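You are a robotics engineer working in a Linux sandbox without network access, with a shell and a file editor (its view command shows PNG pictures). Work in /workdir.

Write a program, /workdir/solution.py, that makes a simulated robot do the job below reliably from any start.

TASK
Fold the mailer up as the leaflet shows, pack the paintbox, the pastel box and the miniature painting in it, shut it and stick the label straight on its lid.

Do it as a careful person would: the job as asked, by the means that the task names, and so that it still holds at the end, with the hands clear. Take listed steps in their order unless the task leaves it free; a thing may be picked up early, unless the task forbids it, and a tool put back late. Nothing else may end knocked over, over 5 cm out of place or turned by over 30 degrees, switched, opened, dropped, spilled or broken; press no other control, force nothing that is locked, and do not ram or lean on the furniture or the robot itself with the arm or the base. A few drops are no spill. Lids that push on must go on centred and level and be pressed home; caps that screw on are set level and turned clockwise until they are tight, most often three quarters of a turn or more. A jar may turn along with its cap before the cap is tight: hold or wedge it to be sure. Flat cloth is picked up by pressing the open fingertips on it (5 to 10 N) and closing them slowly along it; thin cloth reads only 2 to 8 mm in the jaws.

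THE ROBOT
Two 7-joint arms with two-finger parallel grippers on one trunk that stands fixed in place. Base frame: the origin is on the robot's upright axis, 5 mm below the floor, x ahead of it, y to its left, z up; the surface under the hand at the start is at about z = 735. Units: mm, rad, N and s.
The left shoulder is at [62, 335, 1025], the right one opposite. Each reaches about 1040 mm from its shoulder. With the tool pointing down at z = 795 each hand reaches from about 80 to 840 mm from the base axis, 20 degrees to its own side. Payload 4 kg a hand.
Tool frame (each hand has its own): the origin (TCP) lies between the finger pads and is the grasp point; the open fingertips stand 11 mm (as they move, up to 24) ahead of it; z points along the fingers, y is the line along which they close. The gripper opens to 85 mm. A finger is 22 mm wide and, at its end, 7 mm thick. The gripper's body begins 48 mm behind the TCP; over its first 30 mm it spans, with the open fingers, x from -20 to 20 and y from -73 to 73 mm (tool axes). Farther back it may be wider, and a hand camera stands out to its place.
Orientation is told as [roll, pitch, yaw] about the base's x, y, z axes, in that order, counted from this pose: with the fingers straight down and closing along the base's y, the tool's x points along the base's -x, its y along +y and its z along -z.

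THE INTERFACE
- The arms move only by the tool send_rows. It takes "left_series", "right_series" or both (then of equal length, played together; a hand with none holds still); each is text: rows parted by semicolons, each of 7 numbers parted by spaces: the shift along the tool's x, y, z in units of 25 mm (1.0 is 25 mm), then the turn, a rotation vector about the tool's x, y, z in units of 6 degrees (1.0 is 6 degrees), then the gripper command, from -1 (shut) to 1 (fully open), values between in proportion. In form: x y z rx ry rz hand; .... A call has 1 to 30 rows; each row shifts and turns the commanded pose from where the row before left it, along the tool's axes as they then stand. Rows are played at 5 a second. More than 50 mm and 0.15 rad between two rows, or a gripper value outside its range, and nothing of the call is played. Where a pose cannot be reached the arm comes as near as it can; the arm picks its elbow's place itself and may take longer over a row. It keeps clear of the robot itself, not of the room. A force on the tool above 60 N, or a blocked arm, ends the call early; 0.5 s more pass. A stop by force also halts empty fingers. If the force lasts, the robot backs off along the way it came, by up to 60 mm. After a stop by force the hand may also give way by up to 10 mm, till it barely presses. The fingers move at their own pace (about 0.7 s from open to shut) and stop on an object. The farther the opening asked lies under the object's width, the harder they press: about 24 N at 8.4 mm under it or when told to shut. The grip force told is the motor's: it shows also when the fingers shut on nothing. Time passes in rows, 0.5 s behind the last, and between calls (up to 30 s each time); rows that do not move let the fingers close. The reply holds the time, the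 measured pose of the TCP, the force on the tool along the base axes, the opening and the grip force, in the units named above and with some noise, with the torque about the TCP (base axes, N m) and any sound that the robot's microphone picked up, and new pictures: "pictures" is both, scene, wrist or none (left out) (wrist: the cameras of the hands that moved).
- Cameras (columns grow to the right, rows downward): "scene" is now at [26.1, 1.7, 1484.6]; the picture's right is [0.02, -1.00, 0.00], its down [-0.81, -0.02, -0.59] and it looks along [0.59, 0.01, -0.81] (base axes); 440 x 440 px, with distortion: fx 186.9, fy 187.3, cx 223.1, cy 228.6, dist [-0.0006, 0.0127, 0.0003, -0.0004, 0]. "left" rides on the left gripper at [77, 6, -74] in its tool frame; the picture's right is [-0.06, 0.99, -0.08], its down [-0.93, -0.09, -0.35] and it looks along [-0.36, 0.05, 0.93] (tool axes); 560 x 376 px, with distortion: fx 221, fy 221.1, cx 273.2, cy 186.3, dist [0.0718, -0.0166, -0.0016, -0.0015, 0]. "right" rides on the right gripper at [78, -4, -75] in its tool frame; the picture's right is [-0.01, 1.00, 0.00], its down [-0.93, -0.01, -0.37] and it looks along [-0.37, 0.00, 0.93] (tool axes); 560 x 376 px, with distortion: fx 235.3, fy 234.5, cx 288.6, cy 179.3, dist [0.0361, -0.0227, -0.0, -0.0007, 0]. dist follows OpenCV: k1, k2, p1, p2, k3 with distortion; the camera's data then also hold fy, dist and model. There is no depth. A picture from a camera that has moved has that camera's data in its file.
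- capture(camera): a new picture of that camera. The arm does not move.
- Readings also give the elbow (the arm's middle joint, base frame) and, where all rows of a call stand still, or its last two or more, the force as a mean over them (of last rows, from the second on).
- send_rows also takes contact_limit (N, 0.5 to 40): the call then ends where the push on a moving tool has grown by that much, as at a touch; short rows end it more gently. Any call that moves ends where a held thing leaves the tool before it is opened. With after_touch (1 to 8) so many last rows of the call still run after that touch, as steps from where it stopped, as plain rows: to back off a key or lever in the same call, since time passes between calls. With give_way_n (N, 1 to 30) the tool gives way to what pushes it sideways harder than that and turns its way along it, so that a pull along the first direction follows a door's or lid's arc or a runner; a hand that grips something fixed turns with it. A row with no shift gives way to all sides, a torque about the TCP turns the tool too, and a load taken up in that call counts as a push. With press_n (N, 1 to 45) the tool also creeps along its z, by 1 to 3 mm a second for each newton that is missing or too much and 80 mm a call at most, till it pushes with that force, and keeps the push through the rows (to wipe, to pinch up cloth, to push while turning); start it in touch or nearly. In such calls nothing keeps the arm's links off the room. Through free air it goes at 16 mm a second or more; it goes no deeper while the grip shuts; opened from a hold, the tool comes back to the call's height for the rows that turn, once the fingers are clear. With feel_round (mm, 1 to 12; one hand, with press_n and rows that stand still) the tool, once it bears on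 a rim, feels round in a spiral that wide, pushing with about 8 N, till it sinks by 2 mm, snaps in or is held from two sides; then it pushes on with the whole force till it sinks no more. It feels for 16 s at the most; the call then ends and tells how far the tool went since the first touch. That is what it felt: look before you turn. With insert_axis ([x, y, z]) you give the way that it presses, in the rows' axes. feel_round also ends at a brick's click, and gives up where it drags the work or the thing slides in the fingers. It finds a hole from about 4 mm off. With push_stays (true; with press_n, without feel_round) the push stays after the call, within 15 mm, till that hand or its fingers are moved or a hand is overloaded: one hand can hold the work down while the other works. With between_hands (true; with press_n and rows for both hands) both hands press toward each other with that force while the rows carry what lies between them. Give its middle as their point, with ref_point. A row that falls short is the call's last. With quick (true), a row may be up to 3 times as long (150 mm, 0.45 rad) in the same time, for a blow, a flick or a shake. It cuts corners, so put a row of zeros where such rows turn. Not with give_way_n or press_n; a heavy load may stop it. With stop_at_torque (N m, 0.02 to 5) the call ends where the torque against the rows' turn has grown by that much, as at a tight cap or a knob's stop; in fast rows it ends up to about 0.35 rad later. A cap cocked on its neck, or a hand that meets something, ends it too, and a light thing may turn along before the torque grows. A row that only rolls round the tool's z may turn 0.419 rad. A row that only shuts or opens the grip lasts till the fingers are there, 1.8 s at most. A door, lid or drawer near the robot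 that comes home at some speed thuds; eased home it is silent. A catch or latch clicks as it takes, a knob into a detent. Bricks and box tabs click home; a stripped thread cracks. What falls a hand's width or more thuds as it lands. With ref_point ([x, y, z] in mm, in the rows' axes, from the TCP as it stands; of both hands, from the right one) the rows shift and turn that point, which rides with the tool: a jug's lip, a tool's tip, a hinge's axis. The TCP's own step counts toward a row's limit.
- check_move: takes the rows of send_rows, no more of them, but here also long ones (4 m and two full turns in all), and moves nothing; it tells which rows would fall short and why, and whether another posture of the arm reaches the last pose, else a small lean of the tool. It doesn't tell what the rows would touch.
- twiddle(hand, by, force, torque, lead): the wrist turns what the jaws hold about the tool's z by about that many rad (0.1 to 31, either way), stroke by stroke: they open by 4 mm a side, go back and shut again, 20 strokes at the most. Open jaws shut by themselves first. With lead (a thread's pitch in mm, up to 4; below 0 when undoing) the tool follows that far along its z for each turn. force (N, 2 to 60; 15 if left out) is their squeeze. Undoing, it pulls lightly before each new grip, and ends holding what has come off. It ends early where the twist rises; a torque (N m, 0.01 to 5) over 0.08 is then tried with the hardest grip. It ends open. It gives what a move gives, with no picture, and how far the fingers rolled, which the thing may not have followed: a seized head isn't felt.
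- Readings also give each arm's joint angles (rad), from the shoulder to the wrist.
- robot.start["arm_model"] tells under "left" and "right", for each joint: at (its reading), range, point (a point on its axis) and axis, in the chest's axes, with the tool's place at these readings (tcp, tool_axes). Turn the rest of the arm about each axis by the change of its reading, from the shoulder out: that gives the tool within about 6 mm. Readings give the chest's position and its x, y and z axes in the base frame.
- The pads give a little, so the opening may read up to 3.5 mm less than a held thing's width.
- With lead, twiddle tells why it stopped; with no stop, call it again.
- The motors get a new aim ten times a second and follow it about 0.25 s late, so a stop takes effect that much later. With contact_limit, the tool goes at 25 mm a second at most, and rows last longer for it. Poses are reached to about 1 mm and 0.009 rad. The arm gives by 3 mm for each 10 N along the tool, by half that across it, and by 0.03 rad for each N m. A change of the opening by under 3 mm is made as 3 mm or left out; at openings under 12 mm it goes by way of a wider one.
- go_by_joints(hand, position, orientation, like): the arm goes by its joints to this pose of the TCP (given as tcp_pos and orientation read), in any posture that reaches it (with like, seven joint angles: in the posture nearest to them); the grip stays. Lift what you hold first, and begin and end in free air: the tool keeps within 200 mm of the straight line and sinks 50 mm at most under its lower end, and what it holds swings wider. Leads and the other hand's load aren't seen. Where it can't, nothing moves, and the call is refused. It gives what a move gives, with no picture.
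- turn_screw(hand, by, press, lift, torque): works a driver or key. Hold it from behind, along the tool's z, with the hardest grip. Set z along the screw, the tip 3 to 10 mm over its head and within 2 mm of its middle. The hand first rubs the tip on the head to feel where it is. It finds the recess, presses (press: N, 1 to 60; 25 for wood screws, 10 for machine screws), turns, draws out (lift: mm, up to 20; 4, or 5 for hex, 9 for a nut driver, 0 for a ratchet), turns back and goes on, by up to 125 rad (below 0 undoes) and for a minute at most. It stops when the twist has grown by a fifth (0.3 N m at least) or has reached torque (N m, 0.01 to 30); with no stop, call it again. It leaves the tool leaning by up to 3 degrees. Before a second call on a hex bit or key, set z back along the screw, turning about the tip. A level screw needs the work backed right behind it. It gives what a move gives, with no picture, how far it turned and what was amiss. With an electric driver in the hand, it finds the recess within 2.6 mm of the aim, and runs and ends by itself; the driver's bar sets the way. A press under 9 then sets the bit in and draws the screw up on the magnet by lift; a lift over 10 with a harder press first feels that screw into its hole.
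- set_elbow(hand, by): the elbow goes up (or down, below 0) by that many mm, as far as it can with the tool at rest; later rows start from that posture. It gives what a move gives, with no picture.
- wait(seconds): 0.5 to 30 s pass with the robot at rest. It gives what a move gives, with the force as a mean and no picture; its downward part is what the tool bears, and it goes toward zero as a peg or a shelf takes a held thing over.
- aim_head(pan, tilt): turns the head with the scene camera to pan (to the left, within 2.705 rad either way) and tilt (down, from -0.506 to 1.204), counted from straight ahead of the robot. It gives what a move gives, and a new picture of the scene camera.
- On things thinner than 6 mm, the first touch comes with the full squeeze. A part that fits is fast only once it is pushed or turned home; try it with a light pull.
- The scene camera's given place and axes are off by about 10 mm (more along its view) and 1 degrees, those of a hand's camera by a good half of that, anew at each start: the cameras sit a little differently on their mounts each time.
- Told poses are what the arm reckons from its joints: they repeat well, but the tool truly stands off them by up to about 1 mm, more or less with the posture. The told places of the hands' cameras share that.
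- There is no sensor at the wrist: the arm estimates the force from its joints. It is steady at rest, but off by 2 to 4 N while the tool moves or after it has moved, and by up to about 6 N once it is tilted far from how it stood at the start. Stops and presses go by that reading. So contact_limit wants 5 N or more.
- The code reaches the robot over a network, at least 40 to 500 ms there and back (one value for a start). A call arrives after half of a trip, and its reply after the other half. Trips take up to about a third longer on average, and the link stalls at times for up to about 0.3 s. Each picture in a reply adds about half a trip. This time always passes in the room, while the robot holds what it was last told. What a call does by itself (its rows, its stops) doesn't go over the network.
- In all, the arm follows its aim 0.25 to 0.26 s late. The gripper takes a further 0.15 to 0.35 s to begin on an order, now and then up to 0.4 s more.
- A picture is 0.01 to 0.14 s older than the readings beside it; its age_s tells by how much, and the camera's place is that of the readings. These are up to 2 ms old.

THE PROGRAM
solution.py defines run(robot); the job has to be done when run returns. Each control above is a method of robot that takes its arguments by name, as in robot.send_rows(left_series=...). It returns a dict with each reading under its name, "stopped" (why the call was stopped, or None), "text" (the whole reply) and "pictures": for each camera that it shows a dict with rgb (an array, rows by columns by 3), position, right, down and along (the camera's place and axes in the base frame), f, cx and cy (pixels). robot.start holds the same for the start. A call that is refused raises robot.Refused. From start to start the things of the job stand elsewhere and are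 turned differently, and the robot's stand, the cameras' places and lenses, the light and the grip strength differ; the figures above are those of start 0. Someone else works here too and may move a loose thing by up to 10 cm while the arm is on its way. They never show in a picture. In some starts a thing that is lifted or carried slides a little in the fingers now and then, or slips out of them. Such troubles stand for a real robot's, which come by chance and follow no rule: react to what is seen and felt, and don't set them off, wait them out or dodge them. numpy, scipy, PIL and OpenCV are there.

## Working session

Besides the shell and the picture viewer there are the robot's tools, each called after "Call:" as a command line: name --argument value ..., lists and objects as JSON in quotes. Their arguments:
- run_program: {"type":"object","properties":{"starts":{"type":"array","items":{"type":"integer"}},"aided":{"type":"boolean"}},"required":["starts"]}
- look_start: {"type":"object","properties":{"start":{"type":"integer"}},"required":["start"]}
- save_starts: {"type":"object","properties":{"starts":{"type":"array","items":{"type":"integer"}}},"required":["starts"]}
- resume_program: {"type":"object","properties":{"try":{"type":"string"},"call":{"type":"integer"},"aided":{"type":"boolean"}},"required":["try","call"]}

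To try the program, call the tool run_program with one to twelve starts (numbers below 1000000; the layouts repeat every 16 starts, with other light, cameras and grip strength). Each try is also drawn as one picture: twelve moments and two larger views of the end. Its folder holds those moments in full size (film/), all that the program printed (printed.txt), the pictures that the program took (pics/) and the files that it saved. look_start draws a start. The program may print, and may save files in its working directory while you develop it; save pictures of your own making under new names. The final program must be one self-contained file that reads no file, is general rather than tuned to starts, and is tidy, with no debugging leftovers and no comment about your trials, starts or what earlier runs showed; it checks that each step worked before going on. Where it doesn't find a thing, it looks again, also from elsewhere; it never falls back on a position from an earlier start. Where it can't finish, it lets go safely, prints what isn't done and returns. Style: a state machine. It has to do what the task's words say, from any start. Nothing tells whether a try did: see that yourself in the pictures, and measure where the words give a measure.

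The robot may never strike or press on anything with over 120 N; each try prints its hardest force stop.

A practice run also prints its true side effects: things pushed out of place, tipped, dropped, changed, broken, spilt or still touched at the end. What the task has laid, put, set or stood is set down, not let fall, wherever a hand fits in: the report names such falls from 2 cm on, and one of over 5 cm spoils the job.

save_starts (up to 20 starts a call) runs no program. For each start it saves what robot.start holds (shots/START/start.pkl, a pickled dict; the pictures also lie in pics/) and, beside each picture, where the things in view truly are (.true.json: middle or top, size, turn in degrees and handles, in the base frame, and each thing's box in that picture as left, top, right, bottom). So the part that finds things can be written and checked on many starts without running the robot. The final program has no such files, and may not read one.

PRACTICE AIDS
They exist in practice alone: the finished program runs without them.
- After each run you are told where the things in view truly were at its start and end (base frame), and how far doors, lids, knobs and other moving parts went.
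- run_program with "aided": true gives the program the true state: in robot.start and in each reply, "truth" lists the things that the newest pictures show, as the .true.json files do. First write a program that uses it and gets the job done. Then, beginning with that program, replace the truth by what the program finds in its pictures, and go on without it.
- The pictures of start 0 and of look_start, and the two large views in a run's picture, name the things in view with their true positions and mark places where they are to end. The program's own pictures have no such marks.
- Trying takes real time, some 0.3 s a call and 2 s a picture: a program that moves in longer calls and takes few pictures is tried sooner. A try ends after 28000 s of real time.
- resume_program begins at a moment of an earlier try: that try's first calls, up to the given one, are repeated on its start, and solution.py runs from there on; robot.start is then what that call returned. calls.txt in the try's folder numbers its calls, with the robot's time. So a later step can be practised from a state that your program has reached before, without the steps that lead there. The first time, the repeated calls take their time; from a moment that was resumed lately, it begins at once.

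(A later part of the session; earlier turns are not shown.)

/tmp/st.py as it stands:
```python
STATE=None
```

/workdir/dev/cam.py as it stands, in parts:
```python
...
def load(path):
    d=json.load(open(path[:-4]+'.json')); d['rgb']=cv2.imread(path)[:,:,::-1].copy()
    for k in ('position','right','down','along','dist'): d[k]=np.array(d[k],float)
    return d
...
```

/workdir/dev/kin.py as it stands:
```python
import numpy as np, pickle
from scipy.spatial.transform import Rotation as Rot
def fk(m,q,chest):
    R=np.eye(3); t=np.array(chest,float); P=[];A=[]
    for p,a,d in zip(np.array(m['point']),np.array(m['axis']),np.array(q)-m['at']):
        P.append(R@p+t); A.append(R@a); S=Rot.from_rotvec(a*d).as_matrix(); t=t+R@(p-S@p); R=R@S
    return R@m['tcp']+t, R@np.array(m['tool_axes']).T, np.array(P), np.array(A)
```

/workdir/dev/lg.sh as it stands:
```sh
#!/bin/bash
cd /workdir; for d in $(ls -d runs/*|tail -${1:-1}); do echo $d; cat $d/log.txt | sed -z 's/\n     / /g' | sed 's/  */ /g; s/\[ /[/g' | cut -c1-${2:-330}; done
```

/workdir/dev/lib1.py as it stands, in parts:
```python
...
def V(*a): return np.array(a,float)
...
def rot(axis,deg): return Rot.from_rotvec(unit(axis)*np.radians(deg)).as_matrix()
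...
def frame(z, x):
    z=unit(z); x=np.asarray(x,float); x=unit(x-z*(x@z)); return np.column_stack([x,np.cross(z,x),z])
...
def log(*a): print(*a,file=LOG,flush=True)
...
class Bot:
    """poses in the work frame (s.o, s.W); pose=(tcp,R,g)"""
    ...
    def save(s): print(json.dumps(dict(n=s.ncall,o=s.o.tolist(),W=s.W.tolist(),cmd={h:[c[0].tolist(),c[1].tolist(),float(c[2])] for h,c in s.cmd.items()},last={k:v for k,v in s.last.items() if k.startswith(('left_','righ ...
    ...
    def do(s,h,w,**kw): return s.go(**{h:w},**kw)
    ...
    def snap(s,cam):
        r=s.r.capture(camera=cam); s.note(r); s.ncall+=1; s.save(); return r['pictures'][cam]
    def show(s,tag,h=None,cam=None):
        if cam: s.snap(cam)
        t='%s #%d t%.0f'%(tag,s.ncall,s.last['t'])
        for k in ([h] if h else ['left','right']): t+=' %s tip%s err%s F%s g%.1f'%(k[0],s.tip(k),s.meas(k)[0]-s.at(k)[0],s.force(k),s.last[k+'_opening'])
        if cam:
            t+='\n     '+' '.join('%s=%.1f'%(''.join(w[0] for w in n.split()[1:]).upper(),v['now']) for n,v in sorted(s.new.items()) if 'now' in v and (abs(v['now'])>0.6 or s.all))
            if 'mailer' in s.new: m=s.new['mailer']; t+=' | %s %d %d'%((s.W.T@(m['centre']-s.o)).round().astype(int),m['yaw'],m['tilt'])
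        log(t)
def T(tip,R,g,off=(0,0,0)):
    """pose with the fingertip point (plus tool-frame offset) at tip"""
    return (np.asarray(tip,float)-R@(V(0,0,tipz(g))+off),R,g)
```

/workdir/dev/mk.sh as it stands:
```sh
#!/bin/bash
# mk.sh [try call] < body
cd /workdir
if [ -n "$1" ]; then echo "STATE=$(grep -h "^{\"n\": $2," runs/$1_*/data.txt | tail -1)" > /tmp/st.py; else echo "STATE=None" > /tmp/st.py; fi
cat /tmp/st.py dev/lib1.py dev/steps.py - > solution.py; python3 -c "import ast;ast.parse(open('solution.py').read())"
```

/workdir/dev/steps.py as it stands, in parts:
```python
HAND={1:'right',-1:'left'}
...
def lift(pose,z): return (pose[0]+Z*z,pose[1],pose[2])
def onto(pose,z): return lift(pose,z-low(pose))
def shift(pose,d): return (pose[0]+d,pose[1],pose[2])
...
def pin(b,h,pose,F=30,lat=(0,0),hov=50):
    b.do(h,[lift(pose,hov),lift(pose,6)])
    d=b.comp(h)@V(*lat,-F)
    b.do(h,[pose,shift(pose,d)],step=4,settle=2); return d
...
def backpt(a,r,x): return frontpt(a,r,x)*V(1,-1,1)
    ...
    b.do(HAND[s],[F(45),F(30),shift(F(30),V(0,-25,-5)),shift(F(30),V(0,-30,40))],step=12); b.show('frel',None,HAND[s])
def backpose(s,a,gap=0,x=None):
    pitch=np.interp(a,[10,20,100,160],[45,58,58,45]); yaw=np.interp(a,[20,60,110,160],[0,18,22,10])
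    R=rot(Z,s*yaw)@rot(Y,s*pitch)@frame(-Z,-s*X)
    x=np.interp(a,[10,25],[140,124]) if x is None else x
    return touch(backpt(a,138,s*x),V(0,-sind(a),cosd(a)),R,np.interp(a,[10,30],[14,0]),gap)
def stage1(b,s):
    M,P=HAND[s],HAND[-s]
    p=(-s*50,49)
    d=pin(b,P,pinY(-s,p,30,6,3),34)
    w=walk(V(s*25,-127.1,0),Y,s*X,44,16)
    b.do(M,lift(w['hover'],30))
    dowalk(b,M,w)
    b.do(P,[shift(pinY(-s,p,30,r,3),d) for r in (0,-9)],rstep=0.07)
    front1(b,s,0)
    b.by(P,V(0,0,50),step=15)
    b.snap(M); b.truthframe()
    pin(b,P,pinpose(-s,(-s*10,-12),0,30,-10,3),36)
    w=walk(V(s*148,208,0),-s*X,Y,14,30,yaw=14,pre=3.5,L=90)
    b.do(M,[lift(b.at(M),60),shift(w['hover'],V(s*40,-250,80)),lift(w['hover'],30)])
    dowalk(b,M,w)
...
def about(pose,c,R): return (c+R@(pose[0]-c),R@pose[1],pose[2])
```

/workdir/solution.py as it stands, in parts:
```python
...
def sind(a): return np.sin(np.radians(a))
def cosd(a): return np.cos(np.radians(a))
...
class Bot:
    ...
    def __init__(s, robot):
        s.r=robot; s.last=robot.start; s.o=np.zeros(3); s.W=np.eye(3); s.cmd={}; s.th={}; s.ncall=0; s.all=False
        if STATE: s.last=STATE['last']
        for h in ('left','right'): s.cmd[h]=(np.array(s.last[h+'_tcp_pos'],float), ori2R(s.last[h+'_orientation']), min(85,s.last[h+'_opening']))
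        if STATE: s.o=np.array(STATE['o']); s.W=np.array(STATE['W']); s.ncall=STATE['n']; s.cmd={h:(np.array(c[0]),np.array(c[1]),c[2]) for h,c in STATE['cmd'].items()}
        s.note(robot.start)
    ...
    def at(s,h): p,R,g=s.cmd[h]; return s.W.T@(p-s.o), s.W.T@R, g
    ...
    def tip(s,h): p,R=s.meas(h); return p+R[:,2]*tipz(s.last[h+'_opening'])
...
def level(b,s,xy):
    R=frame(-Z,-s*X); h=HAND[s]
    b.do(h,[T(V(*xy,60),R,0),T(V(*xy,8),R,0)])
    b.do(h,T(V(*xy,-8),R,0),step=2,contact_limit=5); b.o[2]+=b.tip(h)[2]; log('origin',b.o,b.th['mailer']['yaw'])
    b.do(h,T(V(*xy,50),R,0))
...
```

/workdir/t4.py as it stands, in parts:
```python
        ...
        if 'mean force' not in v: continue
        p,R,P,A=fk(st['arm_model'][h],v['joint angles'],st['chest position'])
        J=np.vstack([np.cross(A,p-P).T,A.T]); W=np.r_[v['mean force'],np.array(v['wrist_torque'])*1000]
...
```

```bash
/workdir/dev/lg.sh
```

```text
runs/022_start15
origin [474. -25. 726.1] -89.0
push #14 t31 r tip[3.5 -141.5 1.4] err[1.1 -3.5 0.6] F[0.1 -5.3 3.8] g44.1
roll #15 t33 r tip[5.7 -139.8 7.6] err[1.9 -3. -0.8] F[-0.3 -4.1 -0.7] g43.7
swap #16 t35 r tip[1. -140.8 7.6] err[1.2 -3.3 -0.7] F[0. -4.9 -0.5] g43.3
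under #17 t40 r tip[-1.7 -116.6 7.9] err[0.2 -2.1 -0.6] F[-0.2 -2.8 -2.5] g44.1
f66 #20 t45 l tip[-51.3 49.5 5.2] err[1.6 5.6 16.9] F[-0.9 -0.3 27.9] g0.0 r tip[0.5 -90.4 43.1] err[0.7 -1. -0.7] F[-1. -1.1 -4.7] g44.1 BW=0.9 FW=60.9 LOW=0.7 | [0 2 3] -88 1
frel #22 t48 l tip[-51.2 49.5 4.9] err[1.7 5.6 16.6] F[-0.8 0.1 28.1] g0.0 r tip[0.6 -146.8 57.2] err[0.7 -0.4 -0. ] F[0.1 1.5 -1.5] g43.7 FW=28.9 | [0 2 2] -88 0
push #29 t65 r tip[161.1 202.1 0.8] err[3.5 0.8 0.4] F[5. 0.4 2.7] g13.7
roll #30 t68 r tip[159.7 204. 6. ] err[3.5 0.5 -1.1] F[4.1 3.1 0.1] g13.7
swap #31 t70 r tip[161.5 197.9 5.7] err[3.5 0.4 -1.4] F[3.7 2.3 0.4] g13.3
under #32 t76 r tip[140.5 195.9 7.9] err[2.6 0.6 -0.6] F[4.8 0.7 1.6] g13.7
under #33 t76 r tip[140.5 195.9 7.9] err[2.6 0.6 -0.6] F[4.8 0.7 1.6] g13.7 BW=2.4 FW=28.9 L=0.7 RLW=19.5 | [0 0 2] -88 0
w90 #35 t79 r tip[98.8 197.4 40.8] err[0.8 0.3 -1.2] F[2.4 1.5 -1.1] g13.7 BW=1.6 FW=28.9 L=0.7 RLW=87.4 | [0 0 2] -88 0
wrel #37 t82 r tip[163. 196.8 89.6] err[0.1 -0.3 -1.1] F[-1.4 0.2 -0.7] g13.7 FW=28.9 RLW=43.6 | [0 0 2] -88 0
```

```bash
cd /workdir && cat >> dev/steps.py <<'E'
def winggrip(s,a,l,w,g,r=28,y=192):
    q=T(V(s*(87+r),y,1.5),frame(-s*X,Y),g)
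    q=about(q,V(s*87,0,1.5),rot(Y,-s*w)); q=about(q,V(0,127.7,1.5),rot(X,l)); return about(q,V(0,57.5,1.5),rot(X,a))
E
dev/mk.sh 022 37 <<'E'
def run(robot):
    b=Bot(robot); s=1; M,P=HAND[s],HAND[-s]
    b.do(M,[winggrip(s,0,0,45,34,110),winggrip(s,0,0,45,34,65)])
    b.do(M,[winggrip(s,0,0,45,30),winggrip(s,0,0,45,0)],step=12,settle=4); b.show('grip',M,M)
    for a in (5,10,15,20,30,45,70,95):
        b.do(M,winggrip(s,a,0,45,0),step=10,rstep=0.05,settle=3) if a<=30 else b.do(M,[winggrip(s,q,0,45,0) for q in range(a0+5,a+1,5)],step=15,settle=3)
        a0=a; b.show('a%d'%a,M,P); log('     tq',b.W.T@b.last[M+'_wrist_torque']*1000)
    b.do(M,[winggrip(s,q,0,45,0) for q in range(90,54,-5)],step=15,settle=3); b.show('back',M,P)
    b.do(M,[winggrip(s,55,0,45,30)],settle=4); b.show('open',M,P)
    b.snap('scene')
E
```

```text
(no output)
```

Call:
resume_program --try "022_start15" --call 37 --aided true

```text
start 15: the program ran to its end; ended at 112 s after 24 calls; force stops 0; side effects: art box is still touched; art box right dust is still touched; picture: runs/023_start15/film.png
truly, at the start (base frame, mm): mailer middle [397.0, -26.0, 728.0], turned -89.0 degrees; paintbox middle [585.0, 221.0, 734.0], turned -107.0 degrees; mailer inside top [401.0, -26.0, 729.0], turned -89.0 degrees; pastel box middle [474.0, 366.0, 734.0], turned -70.0 degrees; miniature painting middle [643.0, 422.0, 735.0], turned 37.0 degrees; label middle [447.0, -392.0, 801.0], turned -101.0 degrees; mailer left inner wall middle [394.0, 183.0, 728.0], turned to 0.0 degrees (shut 90.0, open 0.0); leaflet middle [837.0, 313.0, 859.0], turned -89.0 degrees; mailer left lid wing middle [579.0, 90.0, 728.0], turned to 0.0 degrees (shut 90.0, open 0.0); mailer left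 back ear middle [486.0, 96.0, 728.0], turned to 0.0 degrees (shut 90.0, open 0.0); mailer left wall top middle [394.0, 146.0, 728.0], turned to 0.0 degrees (shut 90.0, open 0.0); mailer back wall middle [490.0, -25.0, 728.0], turned to -0.0 degrees (shut 90.0, open 0.0); mailer right back ear middle [490.0, -145.0, 728.0], turned to 0.0 degrees (shut 90.0, open 0.0); mailer right outer wall middle [399.0, -160.0, 728.0], turned to -0.0 degrees (shut 90.0, open 0.0); mailer left outer wall middle [395.0, 107.0, 728.0], turned to -0.0 degrees (shut 90.0, open 0.0); mailer lid middle [581.0, -23.0, 728.0], turned to -0.0 degrees (shut 90.0, open 0.0)
truly, at the end (base frame, mm): mailer middle [472.0, -23.0, 728.0], turned -88.0 degrees; paintbox middle [585.0, 221.0, 734.0], turned -107.0 degrees; mailer inside top [476.0, -23.0, 729.0], turned -88.0 degrees; pastel box middle [474.0, 366.0, 734.0], turned -70.0 degrees; miniature painting middle [643.0, 422.0, 735.0], turned 37.0 degrees; label middle [447.0, -392.0, 801.0], turned -101.0 degrees; mailer right lid wing middle [611.0, -121.0, 829.0], turned to 54.3 degrees (shut 90.0, open 0.0); mailer front wall middle [384.0, -26.0, 744.0], turned to 28.8 degrees (shut 90.0, open 0.0); mailer back wall middle [555.0, -20.0, 751.0], turned to 42.3 degrees (shut 90.0, open 0.0); mailer right back ear middle [558.0, -141.0, 750.0], turned to 0.0 degrees (shut 90.0, open 0.0); mailer left outer wall middle [467.0, 110.0, 728.0], turned to 0.3 degrees (shut 90.0, open 0.0); mailer left front ear middle [381.0, 94.0, 744.0], turned to 0.0 degrees (shut 90.0, open 0.0); mailer lid middle [622.0, -18.0, 813.0], turned to 1.0 degrees (shut 90.0, open 0.0); mailer left back ear middle [550.0, 100.0, 750.0], turned to 0.0 degrees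 (shut 90.0, open 0.0); mailer right outer wall middle [476.0, -157.0, 728.0], turned to 0.3 degrees (shut 90.0, open 0.0); mailer right front ear middle [389.0, -147.0, 744.0], turned to 0.0 degrees (shut 90.0, open 0.0)
truly, parts that move: mailer left inner wall turns from 90 (shut) to 0 (open) degrees: 0 at the start, 0 to 0 on the way, 0 at the end; mailer left lid wing turns from 90 (shut) to 0 (open) degrees: 0 at the start, 0 to 0 on the way, 0 at the end; mailer left back ear turns from 90 (shut) to 0 (open) degrees: 0 at the start, 0 to 0 on the way, 0 at the end; mailer left wall top turns from 90 (shut) to 0 (open) degrees: 0 at the start, 0 to 0.1 on the way, 0.1 at the end; mailer back wall turns from 90 (shut) to 0 (open) degrees: -0 at the start, -0 to 77.4 on the way, 42.3 at the end; mailer right back ear turns from 90 (shut) to 0 (open) degrees: 0 at the start, 0 to 0 on the way, 0 at the end; mailer right outer wall turns from 90 (shut) to 0 (open) degrees: -0 at the start, -0 to 0.3 on the way, 0.3 at the end; mailer left outer wall turns from 90 (shut) to 0 (open) degrees: -0 at the start, -0 to 1.2 on the way, 0.3 at the end
```

```bash
/workdir/dev/lg.sh
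```

```text
runs/023_start15
grip #40 t90 r tip[105.8 191.8 20.6] err[-0.8 -0.1 -0.8] F[-0.1 -0.3 -0.3] g2.7 FW=28.8 RLW=44.5 | [0 0 2] -88 0
a5 #42 t92 r tip[105.9 189.5 31.3] err[-0.7 -0.3 -1.6] F[-1.7 -0.1 -3.2] g2.7 BW=4.1 FW=28.8 L=1.2 RLW=44.6 | [0 0 2] -88 0 tq [244.9 421.7 -140. ]
a10 #44 t94 r tip[105.6 186.7 42. ] err[-1.1 0.2 -2.3] F[-2.1 -0.5 -3.7] g2.7 BW=8.3 FW=28.8 L=1.9 RLW=44.9 | [0 0 2] -88 0 tq [171.8 334.2 -90. ]
a15 #46 t96 r tip[105.6 182.1 53.4] err[-1. -0.3 -2. ] F[-2.4 0.9 -4.3] g3.0 BW=13.2 FW=28.8 L=2.4 RLW=44.8 | [0 0 2] -88 0 tq [230. 282.1 -270. ]
a20 #48 t98 r tip[105.8 177. 63.9] err[-0.9 -0.2 -2.1] F[-2.8 1.7 -5.1] g3.0 BW=18.1 FW=28.8 L=2.5 RLW=45.1 | [0 0 2] -88 0 tq [33.9 399.1 10. ]
a30 #50 t100 r tip[106.1 164.3 83.9] err[-0.6 0.1 -2. ] F[-2.4 1.9 -4.1] g3.0 BW=28.1 FW=28.8 L=2.7 RLW=45.1 | [0 0 2] -88 0 tq [221.4 322.5 210. ]
a45 #52 t103 r tip[106.9 139. 109.1] err[0.3 0.3 -1.6] F[-2.6 2.2 -4.2] g3.0 BW=43.4 FW=28.8 L=2.3 RLW=44.7 | [0 0 2] -88 0 tq [66.9 197.8 30. ]
a70 #54 t106 r tip[106.9 85.7 133.9] err[0.1 0.6 -0.9] F[-2. 3.8 -3.8] g3.0 BW=68.4 FW=28.8 L=2.4 RLW=45.2 | [0 0 2] -88 0 tq [183.9 393.8 240. ]
 # 55 ['right hand out of reach, approached as far as the arm can: row 3 (row 3: joint 6, 7 at its end (1 is at the shoulder); short by 12.0 mm and 0.087 rad)']
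a95 #56 t107 r tip[106.9 64.6 136.8] err[0. 0. 0.] F[0.4 4.2 -2.5] g3.0 BW=77.4 FW=28.8 L=2.4 RLW=45.1 | [0 0 2] -88 0 tq [449.3 544.7 190. ]
 # 57 ['right hand out of reach, approached as far as the arm can: row 1 (row 1: joint 6, 7 at its end (1 is at the shoulder); short by 14.0 mm and 0.087 rad)']
back #58 t109 r tip[106.9 64.6 136.8] err[0. 0. 0.] F[0.9 4.3 -2.8] g3.0 BW=77.4 FW=28.8 L=2.4 RLW=45.2 | [0 0 2] -88 0
open #60 t111 r tip[106.3 118.1 122.9] err[-0.5 -0.1 -0.1] F[0.1 1.4 -1.4] g30.8 BW=42.3 FW=28.8 L=1.0 RLW=54.3 | [0 0 2] -88 0
```

```bash
cd /workdir && cat > dev/jt.py <<'E'
import sys,json,glob,numpy as np
np.set_printoptions(precision=2,suppress=True,linewidth=200)
h=sys.argv[1]; prev=None
for r in sys.argv[2:]:
  for l in open(glob.glob(f'/workdir/runs/{r}_*/data.txt')[0]):
    d=json.loads(l); v=d['last']; q=np.array(v[h+'_joint angles'])
    if prev is None or np.abs(q-prev).max()>0.25:
        R=np.array(d['cmd'][h][1]); print(d['n'],np.array(v[h+'_tcp_pos']).astype(int),'z',R[:,2],'x',R[:,0],'q',q,'el',np.array(v[h+'_elbow']).astype(int)); prev=q
E
python3 dev/jt.py right 022 023; python3 dev/jt.py left 022
```

```text
1 [ 429 -132  872] z [-0.01  0.34 -0.94] x [-0.02  0.94  0.34] q [ 0.15  0.45 -0.12  2.   -0.48  0.67  1.71] el [ 241 -308 1404]
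2 [ 428 -132  767] z [-0.01  0.34 -0.94] x [-0.02  0.94  0.34] q [ 0.06  0.71 -0.25  2.07 -0.56  0.35  1.88] el [ 331 -319 1345]
4 [ 513 -131  755] z [-0.01  0.34 -0.94] x [-0.02  0.94  0.34] q [ 0.12  0.81 -0.12  1.79 -0.52  0.53  1.84] el [ 364 -300 1313]
7 [ 587 -213  758] z [ 0.  0. -1.] x [-0.02  1.   -0.  ] q [ 0.32  0.88  0.19  1.51 -0.21  0.77  1.54] el [ 368 -232 1293]
12 [330 -30 818] z [-0.04  0.02 -1.  ] x [ 0.98  0.17 -0.03] q [ 1.22  0.61  0.59  1.97 -0.56  0.74 -0.1 ] el [ 151 -104 1368]
15 [333 -27 754] z [ 0.05 -0.27 -0.96] x [0.98 0.17 0.  ] q [ 1.41  0.9   0.7   1.81 -0.45  0.83 -0.36] el [ 118   -3 1285]
17 [342 -25 749] z [ 0.71  0.01 -0.71] x [0.71 0.01 0.71] q [ 1.64  0.94  0.38  2.33 -1.11 -0.52 -0.31] el [  44   11 1269]
21 [311 -28 798] z [ 0.71  0.01 -0.71] x [0.71 0.01 0.71] q [ 1.64  0.76  0.26  2.37 -1.44 -0.6   0.01] el [  45  -39 1328]
27 [ 679 -176  819] z [-0.02 -0.04 -1.  ] x [-0.28  0.96 -0.03] q [ 0.3   1.01  0.11  0.95 -0.07  1.21  1.64] el [ 402 -229 1247]
30 [ 669 -178  753] z [ 0.48  0.14 -0.87] x [-0.28  0.96 -0.  ] q [ 0.2   0.87 -0.04  1.76 -0.13 -0.02  1.75] el [ 376 -270 1296]
31 [ 663 -175  752] z [ 0.49 -0.1  -0.87] x [ 0.21  0.98 -0.  ] q [ 0.69  0.93  0.48  1.72 -0.46  0.13  1.34] el [ 325 -119 1273]
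32 [ 673 -173  751] z [-0.02  0.71 -0.71] x [-0.02  0.71  0.71] q [-0.15  1.2  -0.11  1.11 -0.76  1.11  2.16] el [ 446 -395 1179]
34 [ 673 -127  787] z [-0.02  0.5  -0.87] x [-0.03  0.87  0.5 ] q [ 0.09  1.04  0.04  1.15 -0.66  1.04  1.9 ] el [ 422 -300 1237]
38 [ 669 -165  789] z [-0.02  0.71 -0.71] x [ 1.    0.03 -0.  ] q [-0.01  1.12  0.18  1.15 -1.02  1.26  0.67] el [ 438 -338 1207]
43 [ 659 -139  784] z [ 0.1   0.71 -0.7 ] x [0.98 0.03 0.17] q [ 0.    1.04  0.1   1.38 -1.12  1.03  0.94] el [ 424 -336 1236]
47 [ 647 -139  806] z [ 0.22  0.72 -0.66] x [0.94 0.03 0.34] q [-0.04  0.95  0.03  1.59 -1.28  0.89  1.25] el [ 402 -350 1270]
49 [ 631 -140  824] z [ 0.33  0.72 -0.61] x [0.87 0.03 0.5 ] q [-0.11  0.89 -0.06  1.78 -1.5   0.8   1.64] el [ 382 -372 1291]
51 [ 603 -142  847] z [ 0.48  0.72 -0.5 ] x [0.71 0.02 0.71] q [-0.1   0.85 -0.01  2.03 -1.89  0.94  2.24] el [ 373 -367 1303]
53 [ 545 -144  865] z [ 0.64  0.73 -0.24] x [0.34 0.01 0.94] q [-0.13  1.02  0.01  2.34 -2.19  1.46  3.08] el [ 415 -382 1245]
55 [ 524 -145  866] z [ 0.67  0.73 -0.13] x [0.18 0.01 0.98] q [ 0.21  1.22  0.46  2.41 -2.24  2.05  3.06] el [ 449 -254 1166]
59 [ 580 -142  858] z [ 0.55  0.73 -0.41] x [0.57 0.02 0.82] q [ 0.28  0.94  0.55  2.19 -2.09  1.47  2.36] el [ 388 -239 1271]
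1 [425  83 872] z [ 0.01 -0.34 -0.94] x [ 0.02 -0.94  0.34] q [-0.09  0.55 -0.65  1.97  0.04  0.56  1.06] el [ 276  356 1384]
2 [424  82 767] z [ 0.01 -0.34 -0.94] x [ 0.02 -0.94  0.34] q [ 0.01  0.78 -0.52  2.04  0.14  0.27  1.05] el [ 352  333 1327]
4 [508  83 754] z [ 0.01 -0.34 -0.94] x [ 0.02 -0.94  0.34] q [-0.03  0.9  -0.52  1.77  0.17  0.45  1.11] el [ 387  345 1290]
10 [523  38 759] z [-0.08 -0.5  -0.86] x [ 0.99  0.02 -0.1 ] q [ 0.07  0.94 -0.33  1.62 -0.48  0.61  0.09] el [ 398  313 1273]
18 [518  39 752] z [ 0.14 -0.5  -0.86] x [0.99 0.02 0.16] q [-0.06  0.94 -0.56  1.9  -0.5   0.08  0.29] el [ 397  355 1275]
25 [455 -10 761] z [ 0.17 -0.49 -0.85] x [-0.06 -0.87  0.49] q [ 0.14  0.86 -0.51  2.04  0.21 -0.08  0.96] el [ 375  292 1301]
```

```bash
cd /workdir && cat > dev/fake.py <<'E'
import sys,json,pickle,numpy as np
sys.path.insert(0,'/workdir/dev')
from kin import *
R0=np.diag([-1.,1,-1])
WT=np.ones(7); NULL=0.0; LIM=0.0
def ik(m,chest,q,p,R,it=12):
    lo,hi=np.array(m['range']).T; q=np.array(q,float)
    for i in range(it):
        c,Q,P,A=fk(m,q,chest)
        e=np.r_[(p-c)/1000,0.3*Rot.from_matrix(R@Q.T).as_rotvec()]
        if np.abs(e).max()<2e-5: break
        J=np.vstack([np.cross(A,c-P).T/1000,0.3*A.T]); w=WT.copy()
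        for k in range(3):
            dq=w*(J.T@np.linalg.solve((J*w)@J.T+1e-4*np.eye(6),e))
            bad=((q+dq>hi)|(q+dq<lo))&(w>0)&((q>=hi-1e-6)|(q<=lo+1e-6))
            if not bad.any(): break
            w[bad]=0
        q=np.clip(q+dq,lo,hi)
    c,Q,P,A=fk(m,q,chest)
    return q,np.linalg.norm(p-c),np.linalg.norm(Rot.from_matrix(R@Q.T).as_rotvec())
class Fake:
    class Refused(Exception): pass
    def __init__(s,n):
        s.start=pickle.load(open(f'/workdir/shots/{n}/start.pkl','rb')); s.m=s.start['arm_model']; s.ch=s.start['chest position']
        s.truth=json.load(open(f'/workdir/shots/{n}/pics/000_scene.true.json'))['things']; s.start['truth']=s.truth
        s.q={h:np.array(s.start[h+'_joint angles']) for h in s.m}; s.t=0; s.hist=[]; s.rows=[]
        s.c={h:[np.array(s.start[h+'_tcp_pos']),Rot.from_euler('xyz',s.start[h+'_orientation']).as_matrix()@R0,85] for h in s.m}
    def reply(s,text=''):
        r=dict(t=s.t,text=text,stopped=None)
        for h in s.m: r.update({h+'_tcp_pos':s.c[h][0].tolist(),h+'_orientation':Rot.from_matrix(s.c[h][1]@R0).as_euler('xyz').tolist(),h+'_force':[0,0,0],h+'_wrist_torque':[0,0,0],h+'_opening':s.c[h][2],h+'_joint angles':s.q[h].tolist()})
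        s.hist.append(r); return r
    def send_rows(s,left_series=None,right_series=None,**kw):
        ser={h:np.array([r.split() for r in v.split(';')],float) for h,v in (('left',left_series),('right',right_series)) if v}
        for i in range(len(next(iter(ser.values())))):
            s.t+=0.2; text=''
            for h,v in ser.items():
                p,R,g=s.c[h]; r=v[i]; s.c[h]=[p+R@r[:3]*25,R@Rot.from_rotvec(r[3:6]*np.radians(6)).as_matrix(),(r[6]+1)*42.5]
                s.q[h],e,a=ik(s.m[h],s.ch,s.q[h],*s.c[h][:2])
                if e>3 or a>0.03:
                    text=f'{h} hand out of reach row {i} {e:.0f} {a:.2f} {s.q[h].round(2)}'; s.c[h][:2]=fk(s.m[h],s.q[h],s.ch)[:2]; s.c[h][1]=Rot.from_matrix(s.c[h][1]).as_matrix()
            s.rows.append((len(s.hist)+1,{h:(*s.c[h],s.q[h]) for h in s.m}))
            if text: return s.reply(text)
        s.t+=0.8; return s.reply()
    def capture(s,camera):
        s.hist.append(s.hist[-1] if s.hist else s.start); return dict(truth=s.truth,pictures={camera:None})
E
cat > t5.py <<'E'
import sys,os; sys.path.insert(0,'dev')
import fake; from fake import *
np.set_printoptions(precision=2,suppress=True,linewidth=200)
src=open('runs/022_start15/solution.py').read(); os.chdir('/tmp')
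f=Fake(15); cap=f.capture
def c2(camera):
    f.truth[0]['centre']=[473,-24,728]; return cap(camera)
f.capture=c2
ns={}; exec(src.replace('b.o[2]+=b.tip(h)[2];',''),ns); ns['run'](f); np.set_printoptions(precision=2)
for l in open('/workdir/runs/022_start15/data.txt'):
    d=json.loads(l)
    if d['n'] in (1,4,7,12,15,17,21,27,30,31,32,36): print(d['n'],*[np.array(f.hist[d['n']-1][h+'_joint angles'])-d['last'][h+'_joint angles'] for h in ('left','right')])
E
time python3 t5.py
```

```text
1 [-0.01  0.01 -0.01 -0.    0.    0.   -0.  ] [ 0.   -0.    0.01 -0.   -0.    0.    0.  ]
4 [-0.    0.01  0.    0.   -0.   -0.01  0.01] [ 0.    0.01  0.01  0.   -0.01 -0.01  0.01]
7 [ 0.   -0.    0.   -0.   -0.01 -0.    0.01] [ 0.01  0.    0.02  0.   -0.02  0.    0.01]
12 [ 0.01  0.02  0.02  0.01 -0.02 -0.01  0.01] [ 0.02  0.01  0.02 -0.   -0.01  0.01  0.01]
15 [ 0.01  0.02  0.02  0.01 -0.01 -0.02  0.01] [ 0.03  0.02  0.04 -0.01 -0.03  0.01  0.02]
17 [ 0.01  0.02  0.02  0.01 -0.02 -0.02  0.01] [ 0.11  0.04  0.14 -0.01  0.06  0.11 -0.09]
21 [ 0.01  0.03  0.01  0.01 -0.03 -0.02  0.03] [ 0.36  0.13  0.5   0.    0.08  0.38 -0.11]
27 [-0.01  0.04 -0.01 -0.02 -0.05  0.02  0.08] [-0.12 -0.   -0.29  0.02  0.26 -0.01 -0.16]
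30 [-0.01  0.04 -0.01 -0.01 -0.05  0.02  0.08] [ 0.02 -0.01  0.03  0.01  0.4  -0.01 -0.43]
31 [-0.01  0.04 -0.01 -0.02 -0.05  0.02  0.08] [-0.03 -0.02 -0.05  0.    0.38 -0.01 -0.38]
32 [-0.01  0.04 -0.01 -0.02 -0.05  0.02  0.08] [-0.16  0.04 -0.36  0.02  0.36 -0.14 -0.19]
36 [-0.01  0.04 -0.01 -0.02 -0.05  0.02  0.08] [-0.17  0.02 -0.36  0.01  0.32 -0.09 -0.19]
real	0m1.075s
user	0m0.985s
sys	0m0.154s
```

```bash
cd /workdir
python3 - <<'E'
s=open('/workdir/dev/steps.py').read()
i=s.index('def backpose'); j=s.index('def stage1')
s=s[:i]+'''def backpose(s,a,gap=0):
    pitch=np.interp(a,[25,100,160],[52,48,30]); yaw=np.interp(a,[25,70,160],[0,15,15])
    R=rot(Z,s*yaw)@rot(Y,s*pitch)@frame(-Z,-s*X)
    x=np.interp(a,[25,100,160],[76,68,55]); r=np.interp(a,[25,80,160],[88,98,74]); n=V(0,-sind(a),cosd(a))
    c=np.array([R@V(i,j,-k) for i in (-11,11) for j in (-6,6) for k in range(36)])
    adv=(c[x+s*c[:,0]<88]@n).max()
    return T(backpt(a,r,s*x)-n*(adv+gap),R,0)
'''+s[j:]
open('/workdir/dev/steps.py','w').write(s)
E
cat > dev/dry.py <<'E'
import sys,os; sys.path.insert(0,'/workdir/dev')
from fake import *
src=open('/workdir/solution.py').read(); os.chdir('/tmp')
f=Fake(int(sys.argv[1]) if len(sys.argv)>1 else 15); ns={}; exec(src,ns); S=ns['STATE']
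if S:
    for h in f.m: f.q[h]=np.array(S['last'][h+'_joint angles']); f.c[h]=[np.array(S['cmd'][h][0]),np.array(S['cmd'][h][1]),S['cmd'][h][2]]
    f.truth[0]['centre']=S['o']; f.truth[0]['yaw']=np.degrees(np.arctan2(S['W'][1][0],S['W'][0][0]))
ns['run'](f); np.set_printoptions(precision=2)
print(''.join(l for l in open('/tmp/log.txt') if 'reach' in l),'t',f.t)
for h in f.m: q=np.array([r[1][h][3] for r in f.rows]); print(h,'min',q.min(0),'max',q.max(0))
def cloud(p,R,g):
    tz=ns['tipz'](g); w=g/2; B=[]
    for s in (-1,1): B+=[(-11,11,s*w,s*(w+6),tz-37,tz),(-11,11,s*w,s*(w+13),tz-39,tz-5),(-14,14,s*w,s*(w+30),tz-52,tz-44),(-18,18,s*20,s*(46+.66*w),(tz-48-65)/2-4,(tz-48-65)/2+4)]
    B+=[(-20,20,-62-.3*w,62+.3*w,-85,-60),(-20,20,-30,30,-85,-50),(-56,38,-38,38,-122,-83),(70,98,-20,20,-120,-85),(0,75,-45,45,-175,-135),(-40,40,-40,40,-260,-122),(-50,50,-50,50,-360,-260)]
    P=np.vstack([np.stack(np.meshgrid(*[np.linspace(b[i],b[i+1],int(abs(b[i+1]-b[i])/12)+2) for i in (0,2,4)]),-1).reshape(-1,3) for b in B])
    return p+P@R.T,P
from scipy.spatial import cKDTree
n0=S['n'] if S else 0; z0=S['o'][2] if S else f.truth[0]['foot_top_z'][0]; hh=[];zz=[]
for n,r in f.rows[::2]:
    (a,pa),(b,pb)=cloud(*r['left'][:3]),cloud(*r['right'][:3]); hh.append((round(cKDTree(a).query(b)[0].min()),n+n0)); zz.append((round(min(a[pa[:,2]<-20,2].min(),b[pb[:,2]<-20,2].min())-z0),n+n0))
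print('hand-hand',min(hh),'body-table',min(zz))
E
dev/mk.sh 023 52 <<'E'
def run(robot):
    b=Bot(robot); s=1; M,P=HAND[s],HAND[-s]
    b.do(M,[winggrip(s,q,0,45,0) for q in (50,55,50,45,40,35,30)],step=15,settle=1); b.show('back',M,P)
    b.do(M,[winggrip(s,30,0,45,30)],settle=3)
    b.do(M,[winggrip(s,30,0,45,30,95),shift(backpose(s,24),V(s*90,0,40)),shift(backpose(s,24),V(s*70,15,10)),shift(backpose(s,24),V(s*30,10,3)),backpose(s,26)],step=15); b.show('in',M,P)
    b.do(M,[backpose(s,a) for a in range(30,71,5)],step=15,settle=2); b.show('b70',None,P)
    b.do(M,[backpose(s,a) for a in range(75,106,5)],step=15,settle=2); b.show('b105',None,P)
    b.do(M,[backpose(s,a) for a in range(100,49,-10)],step=25); b.show('b50',None,P)
    b.do(P,[lift(b.at(P),40)])
    pin(b,P,onto(T(V(-s*164,0,0),rot(Y,-s*40)@frame(-Z,Y),0),3),48,(0,2)); b.show('pin',None,P)
    for a0,a1 in ((55,105),(110,130),(135,155)):
        b.do(M,[backpose(s,a) for a in range(a0,a1+1,5)],step=15,settle=2); b.show('b%d'%a1,None,'scene')
    b.do(M,[backpose(s,a) for a in range(150,69,-10)],step=25); b.show('rel',None,'scene')
E
python3 dev/dry.py
```

```text
 t 34.799999999999976
left min [-0.55  0.82 -0.75  2.   -0.38 -0.16  0.37] max [ 0.15  1.1  -0.48  2.07  0.22  0.4   0.96]
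right min [-0.22  0.77 -0.07  1.24 -2.07  0.81  1.57] max [ 0.19  1.17  0.04  2.18 -0.82  1.28  2.59]
hand-hand (74, 60) body-table (6, 66)
```

Call:
resume_program --try "023_start15" --call 52 --aided true

```text
start 15: the program ran to its end; ended at 141 s after 23 calls; force stops 0; side effects: art box left side is still touched; art box left roll is still touched; picture: runs/024_start15/film.png
truly, at the start (base frame, mm): mailer middle [397.0, -26.0, 728.0], turned -89.0 degrees; paintbox middle [585.0, 221.0, 734.0], turned -107.0 degrees; mailer inside top [401.0, -26.0, 729.0], turned -89.0 degrees; pastel box middle [474.0, 366.0, 734.0], turned -70.0 degrees; miniature painting middle [643.0, 422.0, 735.0], turned 37.0 degrees; label middle [447.0, -392.0, 801.0], turned -101.0 degrees; mailer left inner wall middle [394.0, 183.0, 728.0], turned to 0.0 degrees (shut 90.0, open 0.0); leaflet middle [837.0, 313.0, 859.0], turned -89.0 degrees; mailer left lid wing middle [579.0, 90.0, 728.0], turned to 0.0 degrees (shut 90.0, open 0.0); mailer left back ear middle [486.0, 96.0, 728.0], turned to 0.0 degrees (shut 90.0, open 0.0); mailer left wall top middle [394.0, 146.0, 728.0], turned to 0.0 degrees (shut 90.0, open 0.0); mailer back wall middle [490.0, -25.0, 728.0], turned to -0.0 degrees (shut 90.0, open 0.0); mailer right back ear middle [490.0, -145.0, 728.0], turned to 0.0 degrees (shut 90.0, open 0.0); mailer right outer wall middle [399.0, -160.0, 728.0], turned to -0.0 degrees (shut 90.0, open 0.0); mailer left outer wall middle [395.0, 107.0, 728.0], turned to -0.0 degrees (shut 90.0, open 0.0); mailer lid middle [581.0, -23.0, 728.0], turned to -0.0 degrees (shut 90.0, open 0.0)
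truly, at the end (base frame, mm): mailer middle [467.0, -17.0, 728.0], turned -88.0 degrees; paintbox middle [585.0, 221.0, 734.0], turned -107.0 degrees; mailer inside top [471.0, -17.0, 729.0], turned -88.0 degrees; pastel box middle [474.0, 366.0, 734.0], turned -70.0 degrees; miniature painting middle [643.0, 422.0, 735.0], turned 37.0 degrees; label middle [447.0, -392.0, 801.0], turned -101.0 degrees; mailer left wall top middle [461.0, 154.0, 728.0], turned to 0.2 degrees (shut 90.0, open 0.0); mailer left inner wall middle [459.0, 192.0, 728.0], turned to 0.0 degrees (shut 90.0, open 0.0); mailer right lid wing middle [545.0, -120.0, 854.0], turned to 43.7 degrees (shut 90.0, open 0.0); mailer left outer wall middle [462.0, 116.0, 728.0], turned to -0.0 degrees (shut 90.0, open 0.0); mailer right back ear middle [540.0, -135.0, 759.0], turned to -4.2 degrees (shut 90.0, open 0.0); mailer left back ear middle [531.0, 106.0, 759.0], turned to -4.3 degrees (shut 90.0, open 0.0); mailer lid middle [558.0, -14.0, 849.0], turned to 1.3 degrees (shut 90.0, open 0.0); mailer left front ear middle [376.0, 100.0, 744.0], turned to 0.1 degrees (shut 90.0, open 0.0); mailer back wall middle [534.0, -15.0, 761.0], turned to 73.9 degrees (shut 90.0, open 0.0); mailer tuck flap middle [581.0, -13.0, 933.0], turned to -0.0 degrees (shut 90.0, open 0.0)
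truly, parts that move: mailer left inner wall turns from 90 (shut) to 0 (open) degrees: 0 at the start, 0 to 0 on the way, 0 at the end; mailer left lid wing turns from 90 (shut) to 0 (open) degrees: 0 at the start, 0 to 0 on the way, 0 at the end; mailer left back ear turns from 90 (shut) to 0 (open) degrees: 0 at the start, -13.7 to 0 on the way, -4.3 at the end; mailer left wall top turns from 90 (shut) to 0 (open) degrees: 0 at the start, 0 to 0.2 on the way, 0.2 at the end; mailer back wall turns from 90 (shut) to 0 (open) degrees: -0 at the start, -0 to 144 on the way, 73.9 at the end; mailer right back ear turns from 90 (shut) to 0 (open) degrees: 0 at the start, -13.4 to 0 on the way, -4.2 at the end; mailer right outer wall turns from 90 (shut) to 0 (open) degrees: -0 at the start, -0 to 0.3 on the way, 0 at the end; mailer left outer wall turns from 90 (shut) to 0 (open) degrees: -0 at the start, -0 to 0.7 on the way, -0 at the end
```

```bash
/workdir/dev/lg.sh
```

```text
runs/024_start15
back #54 t106 r tip[106.8 163.8 84.7] err[0.1 -0.3 -1.1] F[0.3 0.2 -0.6] g3.0 BW=28.6 FW=28.8 L=2.2 RLW=45.1 | [0 0 2] -88 0
in #57 t113 r tip[78.4 147.8 16.3] err[2.5 0.2 -1.8] F[3.1 0.7 -1.6] g0.0 BW=23.6 FW=28.8 RLW=45.9 | [0 0 2] -88 0
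b70 #59 t116 l tip[-3.4 -11.1 7.8] err[1.5 7.8 18. ] F[-1.8 0.9 30.1] g0.0 r tip[71.1 102.8 87.1] err[-0.1 0.6 -0.5] F[0.7 2.5 -2. ] g0.0 BW=74.2 FW=28.6 L=3.0 RLW=43.7 | [-3 3 2] -85 0
b105 #61 t119 l tip[-3.8 -12.6 7.8] err[1.1 6.1 18. ] F[-4.1 -2.6 30.6] g0.0 r tip[69.3 44.8 92.9] err[2.3 3.5 2.2] F[0.3 7.4 2.8] g0.0 BW=104.4 FW=28.6 L=1.8 RLW=43.6 | [-2 1 2] -87 0
b50 #63 t122 l tip[-3.7 -12.7 7.8] err[1.3 6.3 18. ] F[-3.1 -1. 30.9] g0.0 r tip[73.5 132.8 57.7] err[0.2 -0.1 -1.3] F[0.7 -0.7 -0.3] g0.0 BW=52.0 FW=28.6 L=1.0 RLW=45.5 | [-2 1 2] -87 0
pin #67 t129 l tip[-165.1 -0.4 5. ] err[1. 0.1 18.3] F[2.3 -1.2 42.4] g0.0 r tip[73.8 132.7 58.1] err[0.5 -0.3 -0.8] F[0.8 -0.5 -1. ] g0.0 BW=48.2 L=0.8 RLW=44.8 | [-6 -5 2] -88 0
b105 #69 t133 l tip[-165.1 -0.4 4.9] err[1. 0.1 18.2] F[2.4 -1.1 43. ] g0.0 r tip[68.3 40.9 89.6] err[1.4 -0.2 -1.2] F[0.9 2.1 -1.1] g0.0 BW=103.8 LBE=-1.1 L=1.9 RLW=43.7 | [-6 -5 3] -88 1
b130 #71 t135 l tip[-165.1 -0.4 4.9] err[1. 0.1 18.2] F[2.4 -1.1 42.9] g0.0 r tip[62.7 10.5 70.1] err[1.3 -0.3 -0.6] F[0.3 0.7 2.3] g0.0 BW=126.5 LBE=-1.1 L=2.1 RLW=43.7 | [-6 -5 2] -88 0
b155 #73 t138 l tip[-165.1 -0.4 4.9] err[1. 0.1 18.2] F[2.6 -0.8 42.6] g0.0 r tip[59.5 -2.9 49.5] err[3.4 4.2 8.8] F[4.9 3.4 20.9] g0.0 BW=144.0 LBE=-13.7 L=2.1 RBE=-13.4 RLW=43.7 | [-6 -5 2] -88 0
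rel #75 t141 l tip[-165.1 -0.4 4.9] err[1. 0.1 18.2] F[2.6 -1.1 42.9] g0.0 r tip[72.1 101.6 86.2] err[0.8 -0.6 -1.3] F[-0.4 -1.4 0.4] g0.0 BW=73.9 LBE=-4.3 L=1.3 RBE=-4.2 RLW=43.7 | [-6 -5 2] -88 0
```

```bash
cd /workdir
cat runs/016*/log.txt | sed -z 's/\n     / /g' | sed 's/tip\[[^]]*\]//; s/err\[[^]]*\]//; s/F\[[^]]*\]//' | cut -c1-90
cat >> dev/lib1.py <<'E'
def wait(b,t):
    while t>0: b.last=b.r.wait(seconds=min(t,30)); t-=30; b.ncall+=1; b.save()
E
dev/mk.sh 024 71 <<'E'
def run(robot):
    b=Bot(robot); s=1; M,P=HAND[s],HAND[-s]
    for dw in (0,0,0,10,30,60):
        b.do(M,[backpose(s,135)],step=15,settle=2); b.show('b',M,P); wait(b,dw)
        b.do(M,[backpose(s,a) for a in range(130,59,-10)],step=25); b.show('rel %d'%dw,M,P)
        b.do(M,[backpose(s,a) for a in range(70,131,10)],step=25)
E
```

```text
wait20 #1 t53 r    g43.9 RIW=8.1 ROW=29.6 RWT=11.9 | [0.  0.  1.3] -88.0 0
a90 #3 t78 r    g43.9 RIW=17.1 ROW=39.2 RWT=121.5 | [0.  0.  1.3] -88.0 0
 rel #6 t84 r    g43.9 RIW=9.0 ROW=22.6 RWT=68.0 | [0.  0.  1.3] -88.0 0
a90 #8 t88 r    g43.9 RIW=15.7 ROW=37.6 RWT=122.8 | [0.  0.  1.3] -88.0 0
 rel #11 t114 r    g43.9 RIW=9.0 ROW=22.6 RWT=73.0 | [ 1.  -0.   1.3] -88.0 0
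a110 #13 t119 r    g43.9 RIW=15.8 ROW=38.4 RWT=125.3 | [ 1.  -0.   1.3] -88.0 0
 rel #16 t124 r    g43.9 RIW=9.1 ROW=22.6 RWT=74.2 | [ 1.  -0.   1.3] -88.0 0
a130 #18 t130 r    g43.9 RIW=16.2 ROW=38.0 RWT=132.4 | [ 1.  -0.   1.3] -88.0 0
 rel #21 t136 r    g43.9 RIW=9.1 ROW=22.6 RWT=77.0 | [ 1.  -0.   1.3] -88.0 0
a150 #23 t141 r    g43.9 RIW=8.4 ROW=30.4 RWT=78.4 | [ 1.  -0.   1.3] -88.0 0
 rel #26 t147 r    g43.9 RIW=2.1 RWT=22.7 | [ 1.  -0.   1.3] -88.0 0
wait30 #27 t147 r    g43.9 RIW=2.1 RWT=22.7 | [ 1.  -0.   1.3] -88.0 0
wait30 #28 t147 r    g43.9 RIW=2.1 RWT=22.7 | [ 1.  -0.   1.3] -88.0 0
```

Call:
resume_program --try "024_start15" --call 71 --aided true

```text
start 15: the program ran to its end; ended at 282 s after 34 calls; force stops 0; side effects: art box lid is still touched; art box left side is still touched; art box left roll is still touched; picture: runs/025_start15/film.png
truly, at the start (base frame, mm): mailer middle [397.0, -26.0, 728.0], turned -89.0 degrees; paintbox middle [585.0, 221.0, 734.0], turned -107.0 degrees; mailer inside top [401.0, -26.0, 729.0], turned -89.0 degrees; pastel box middle [474.0, 366.0, 734.0], turned -70.0 degrees; miniature painting middle [643.0, 422.0, 735.0], turned 37.0 degrees; label middle [447.0, -392.0, 801.0], turned -101.0 degrees; mailer left inner wall middle [394.0, 183.0, 728.0], turned to 0.0 degrees (shut 90.0, open 0.0); leaflet middle [837.0, 313.0, 859.0], turned -89.0 degrees; mailer left lid wing middle [579.0, 90.0, 728.0], turned to 0.0 degrees (shut 90.0, open 0.0); mailer left back ear middle [486.0, 96.0, 728.0], turned to 0.0 degrees (shut 90.0, open 0.0); mailer left wall top middle [394.0, 146.0, 728.0], turned to 0.0 degrees (shut 90.0, open 0.0); mailer back wall middle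 [490.0, -25.0, 728.0], turned to -0.0 degrees (shut 90.0, open 0.0); mailer right back ear middle [490.0, -145.0, 728.0], turned to 0.0 degrees (shut 90.0, open 0.0); mailer right outer wall middle [399.0, -160.0, 728.0], turned to -0.0 degrees (shut 90.0, open 0.0); mailer left outer wall middle [395.0, 107.0, 728.0], turned to -0.0 degrees (shut 90.0, open 0.0); mailer lid middle [581.0, -23.0, 728.0], turned to -0.0 degrees (shut 90.0, open 0.0)
truly, at the end (base frame, mm): mailer middle [467.0, -17.0, 728.0], turned -88.0 degrees; paintbox middle [585.0, 221.0, 734.0], turned -107.0 degrees; mailer inside top [471.0, -17.0, 729.0], turned -88.0 degrees; pastel box middle [474.0, 366.0, 734.0], turned -70.0 degrees; label middle [447.0, -392.0, 801.0], turned -101.0 degrees; mailer left wall top middle [461.0, 155.0, 728.0], turned to 0.2 degrees (shut 90.0, open 0.0); mailer left inner wall middle [460.0, 192.0, 728.0], turned to 0.0 degrees (shut 90.0, open 0.0); mailer left outer wall middle [462.0, 116.0, 728.0], turned to -0.0 degrees (shut 90.0, open 0.0); mailer right lid wing middle [438.0, -124.0, 817.0], turned to 43.5 degrees (shut 90.0, open 0.0); mailer left back ear middle [501.0, 105.0, 755.0], turned to -1.1 degrees (shut 90.0, open 0.0); mailer right back ear middle [509.0, -136.0, 755.0], turned to 0.0 degrees (shut 90.0, open 0.0); mailer lid middle [449.0, -18.0, 828.0], turned to 1.4 degrees (shut 90.0, open 0.0); mailer right outer wall middle [472.0, -151.0, 728.0], turned to 0.0 degrees (shut 90.0, open 0.0); mailer left lid wing middle [445.0, 95.0, 828.0], turned to 0.0 degrees (shut 90.0, open 0.0); mailer back wall middle [503.0, -16.0, 756.0], turned to 126.4 degrees (shut 90.0, open 0.0); mailer left front ear middle [376.0, 100.0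, 744.0], turned to 0.1 degrees (shut 90.0, open 0.0)
truly, parts that move: mailer left inner wall turns from 90 (shut) to 0 (open) degrees: 0 at the start, 0 to 0 on the way, 0 at the end; mailer left lid wing turns from 90 (shut) to 0 (open) degrees: 0 at the start, 0 to 0 on the way, 0 at the end; mailer left back ear turns from 90 (shut) to 0 (open) degrees: 0 at the start, -1.1 to 0 on the way, -1.1 at the end; mailer left wall top turns from 90 (shut) to 0 (open) degrees: 0 at the start, 0 to 0.2 on the way, 0.2 at the end; mailer back wall turns from 90 (shut) to 0 (open) degrees: -0 at the start, -0 to 132.4 on the way, 126.4 at the end; mailer right back ear turns from 90 (shut) to 0 (open) degrees: 0 at the start, 0 to 0 on the way, 0 at the end; mailer right outer wall turns from 90 (shut) to 0 (open) degrees: -0 at the start, -0 to 0.3 on the way, 0 at the end; mailer left outer wall turns from 90 (shut) to 0 (open) degrees: -0 at the start, -0 to 0.7 on the way, -0 at the end
```

```bash
/workdir/dev/lg.sh | sed 's/tip\[[^]]*\]//'
```

```text
runs/025_start15
b #73 t137 r  err[1.7 -0.2 -0.6] F[0.1 0.5 2.8] g0.0 BW=131.9 LBE=-1.1 L=2.1 RLW=43.7 | [-6 -5 2] -88 0
rel 0 #75 t140 r  err[0.5 -0.2 -1.1] F[0.2 -0.1 0.6] g0.0 BW=66.4 LBE=-1.1 L=1.1 RLW=43.7 | [-6 -5 2] -88 0
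b #78 t144 r  err[1.5 0.1 -0.3] F[-0.1 0.6 0.7] g0.0 BW=131.7 LBE=-1.1 L=1.3 RLW=43.7 | [-6 -5 2] -88 0
rel 0 #80 t146 r  err[0.3 -0. -1.6] F[-0. -1.1 -1. ] g0.0 BW=70.1 LBE=-1.1 L=1.2 RLW=43.7 | [-6 -5 2] -88 0
b #83 t150 r  err[1.8 0.1 -0.3] F[-0.5 1.2 1.5] g0.0 BW=131.6 LBE=-1.1 L=1.4 RLW=43.6 | [-6 -5 2] -88 0
rel 0 #85 t153 r  err[0.4 0.1 -1.4] F[-0. -0.1 0.2] g0.0 BW=71.9 LBE=-1.1 L=1.2 RLW=43.6 | [-6 -5 2] -88 0
b #88 t158 r  err[1.2 0. -0.6] F[1.1 1.2 0.5] g0.0 BW=131.8 LBE=-1.1 L=1.4 RLW=43.6 | [-6 -5 2] -88 0
rel 10 #91 t171 r  err[0.9 0. -1.9] F[-0.2 -0.8 -1. ] g0.0 BW=74.6 LBE=-1.1 L=1.2 RLW=43.6 | [-6 -5 2] -88 0
b #94 t176 r  err[1.4 -0.2 -1.2] F[0.3 1.2 1.8] g0.0 BW=131.9 LBE=-1.1 L=1.4 RLW=43.6 | [-6 -5 2] -88 0
rel 30 #97 t210 r  err[0. -0.3 -1.6] F[-0.3 -0.4 -1.5] g0.0 BW=74.7 LBE=-1.1 L=1.3 RLW=43.6 | [-6 -5 2] -88 0
b #100 t214 r  err[1.3 0.2 -1.2] F[-0.3 1.3 1.4] g0.0 BW=131.9 LBE=-1.1 L=1.4 RLW=43.5 | [-6 -5 2] -88 0
rel 60 #104 t278 r  err[0.9 -0.3 -1.2] F[-0.8 -0.3 0. ] g0.0 BW=74.7 LBE=-1.1 L=1.3 RLW=43.5 | [-6 -5 2] -88 0
```

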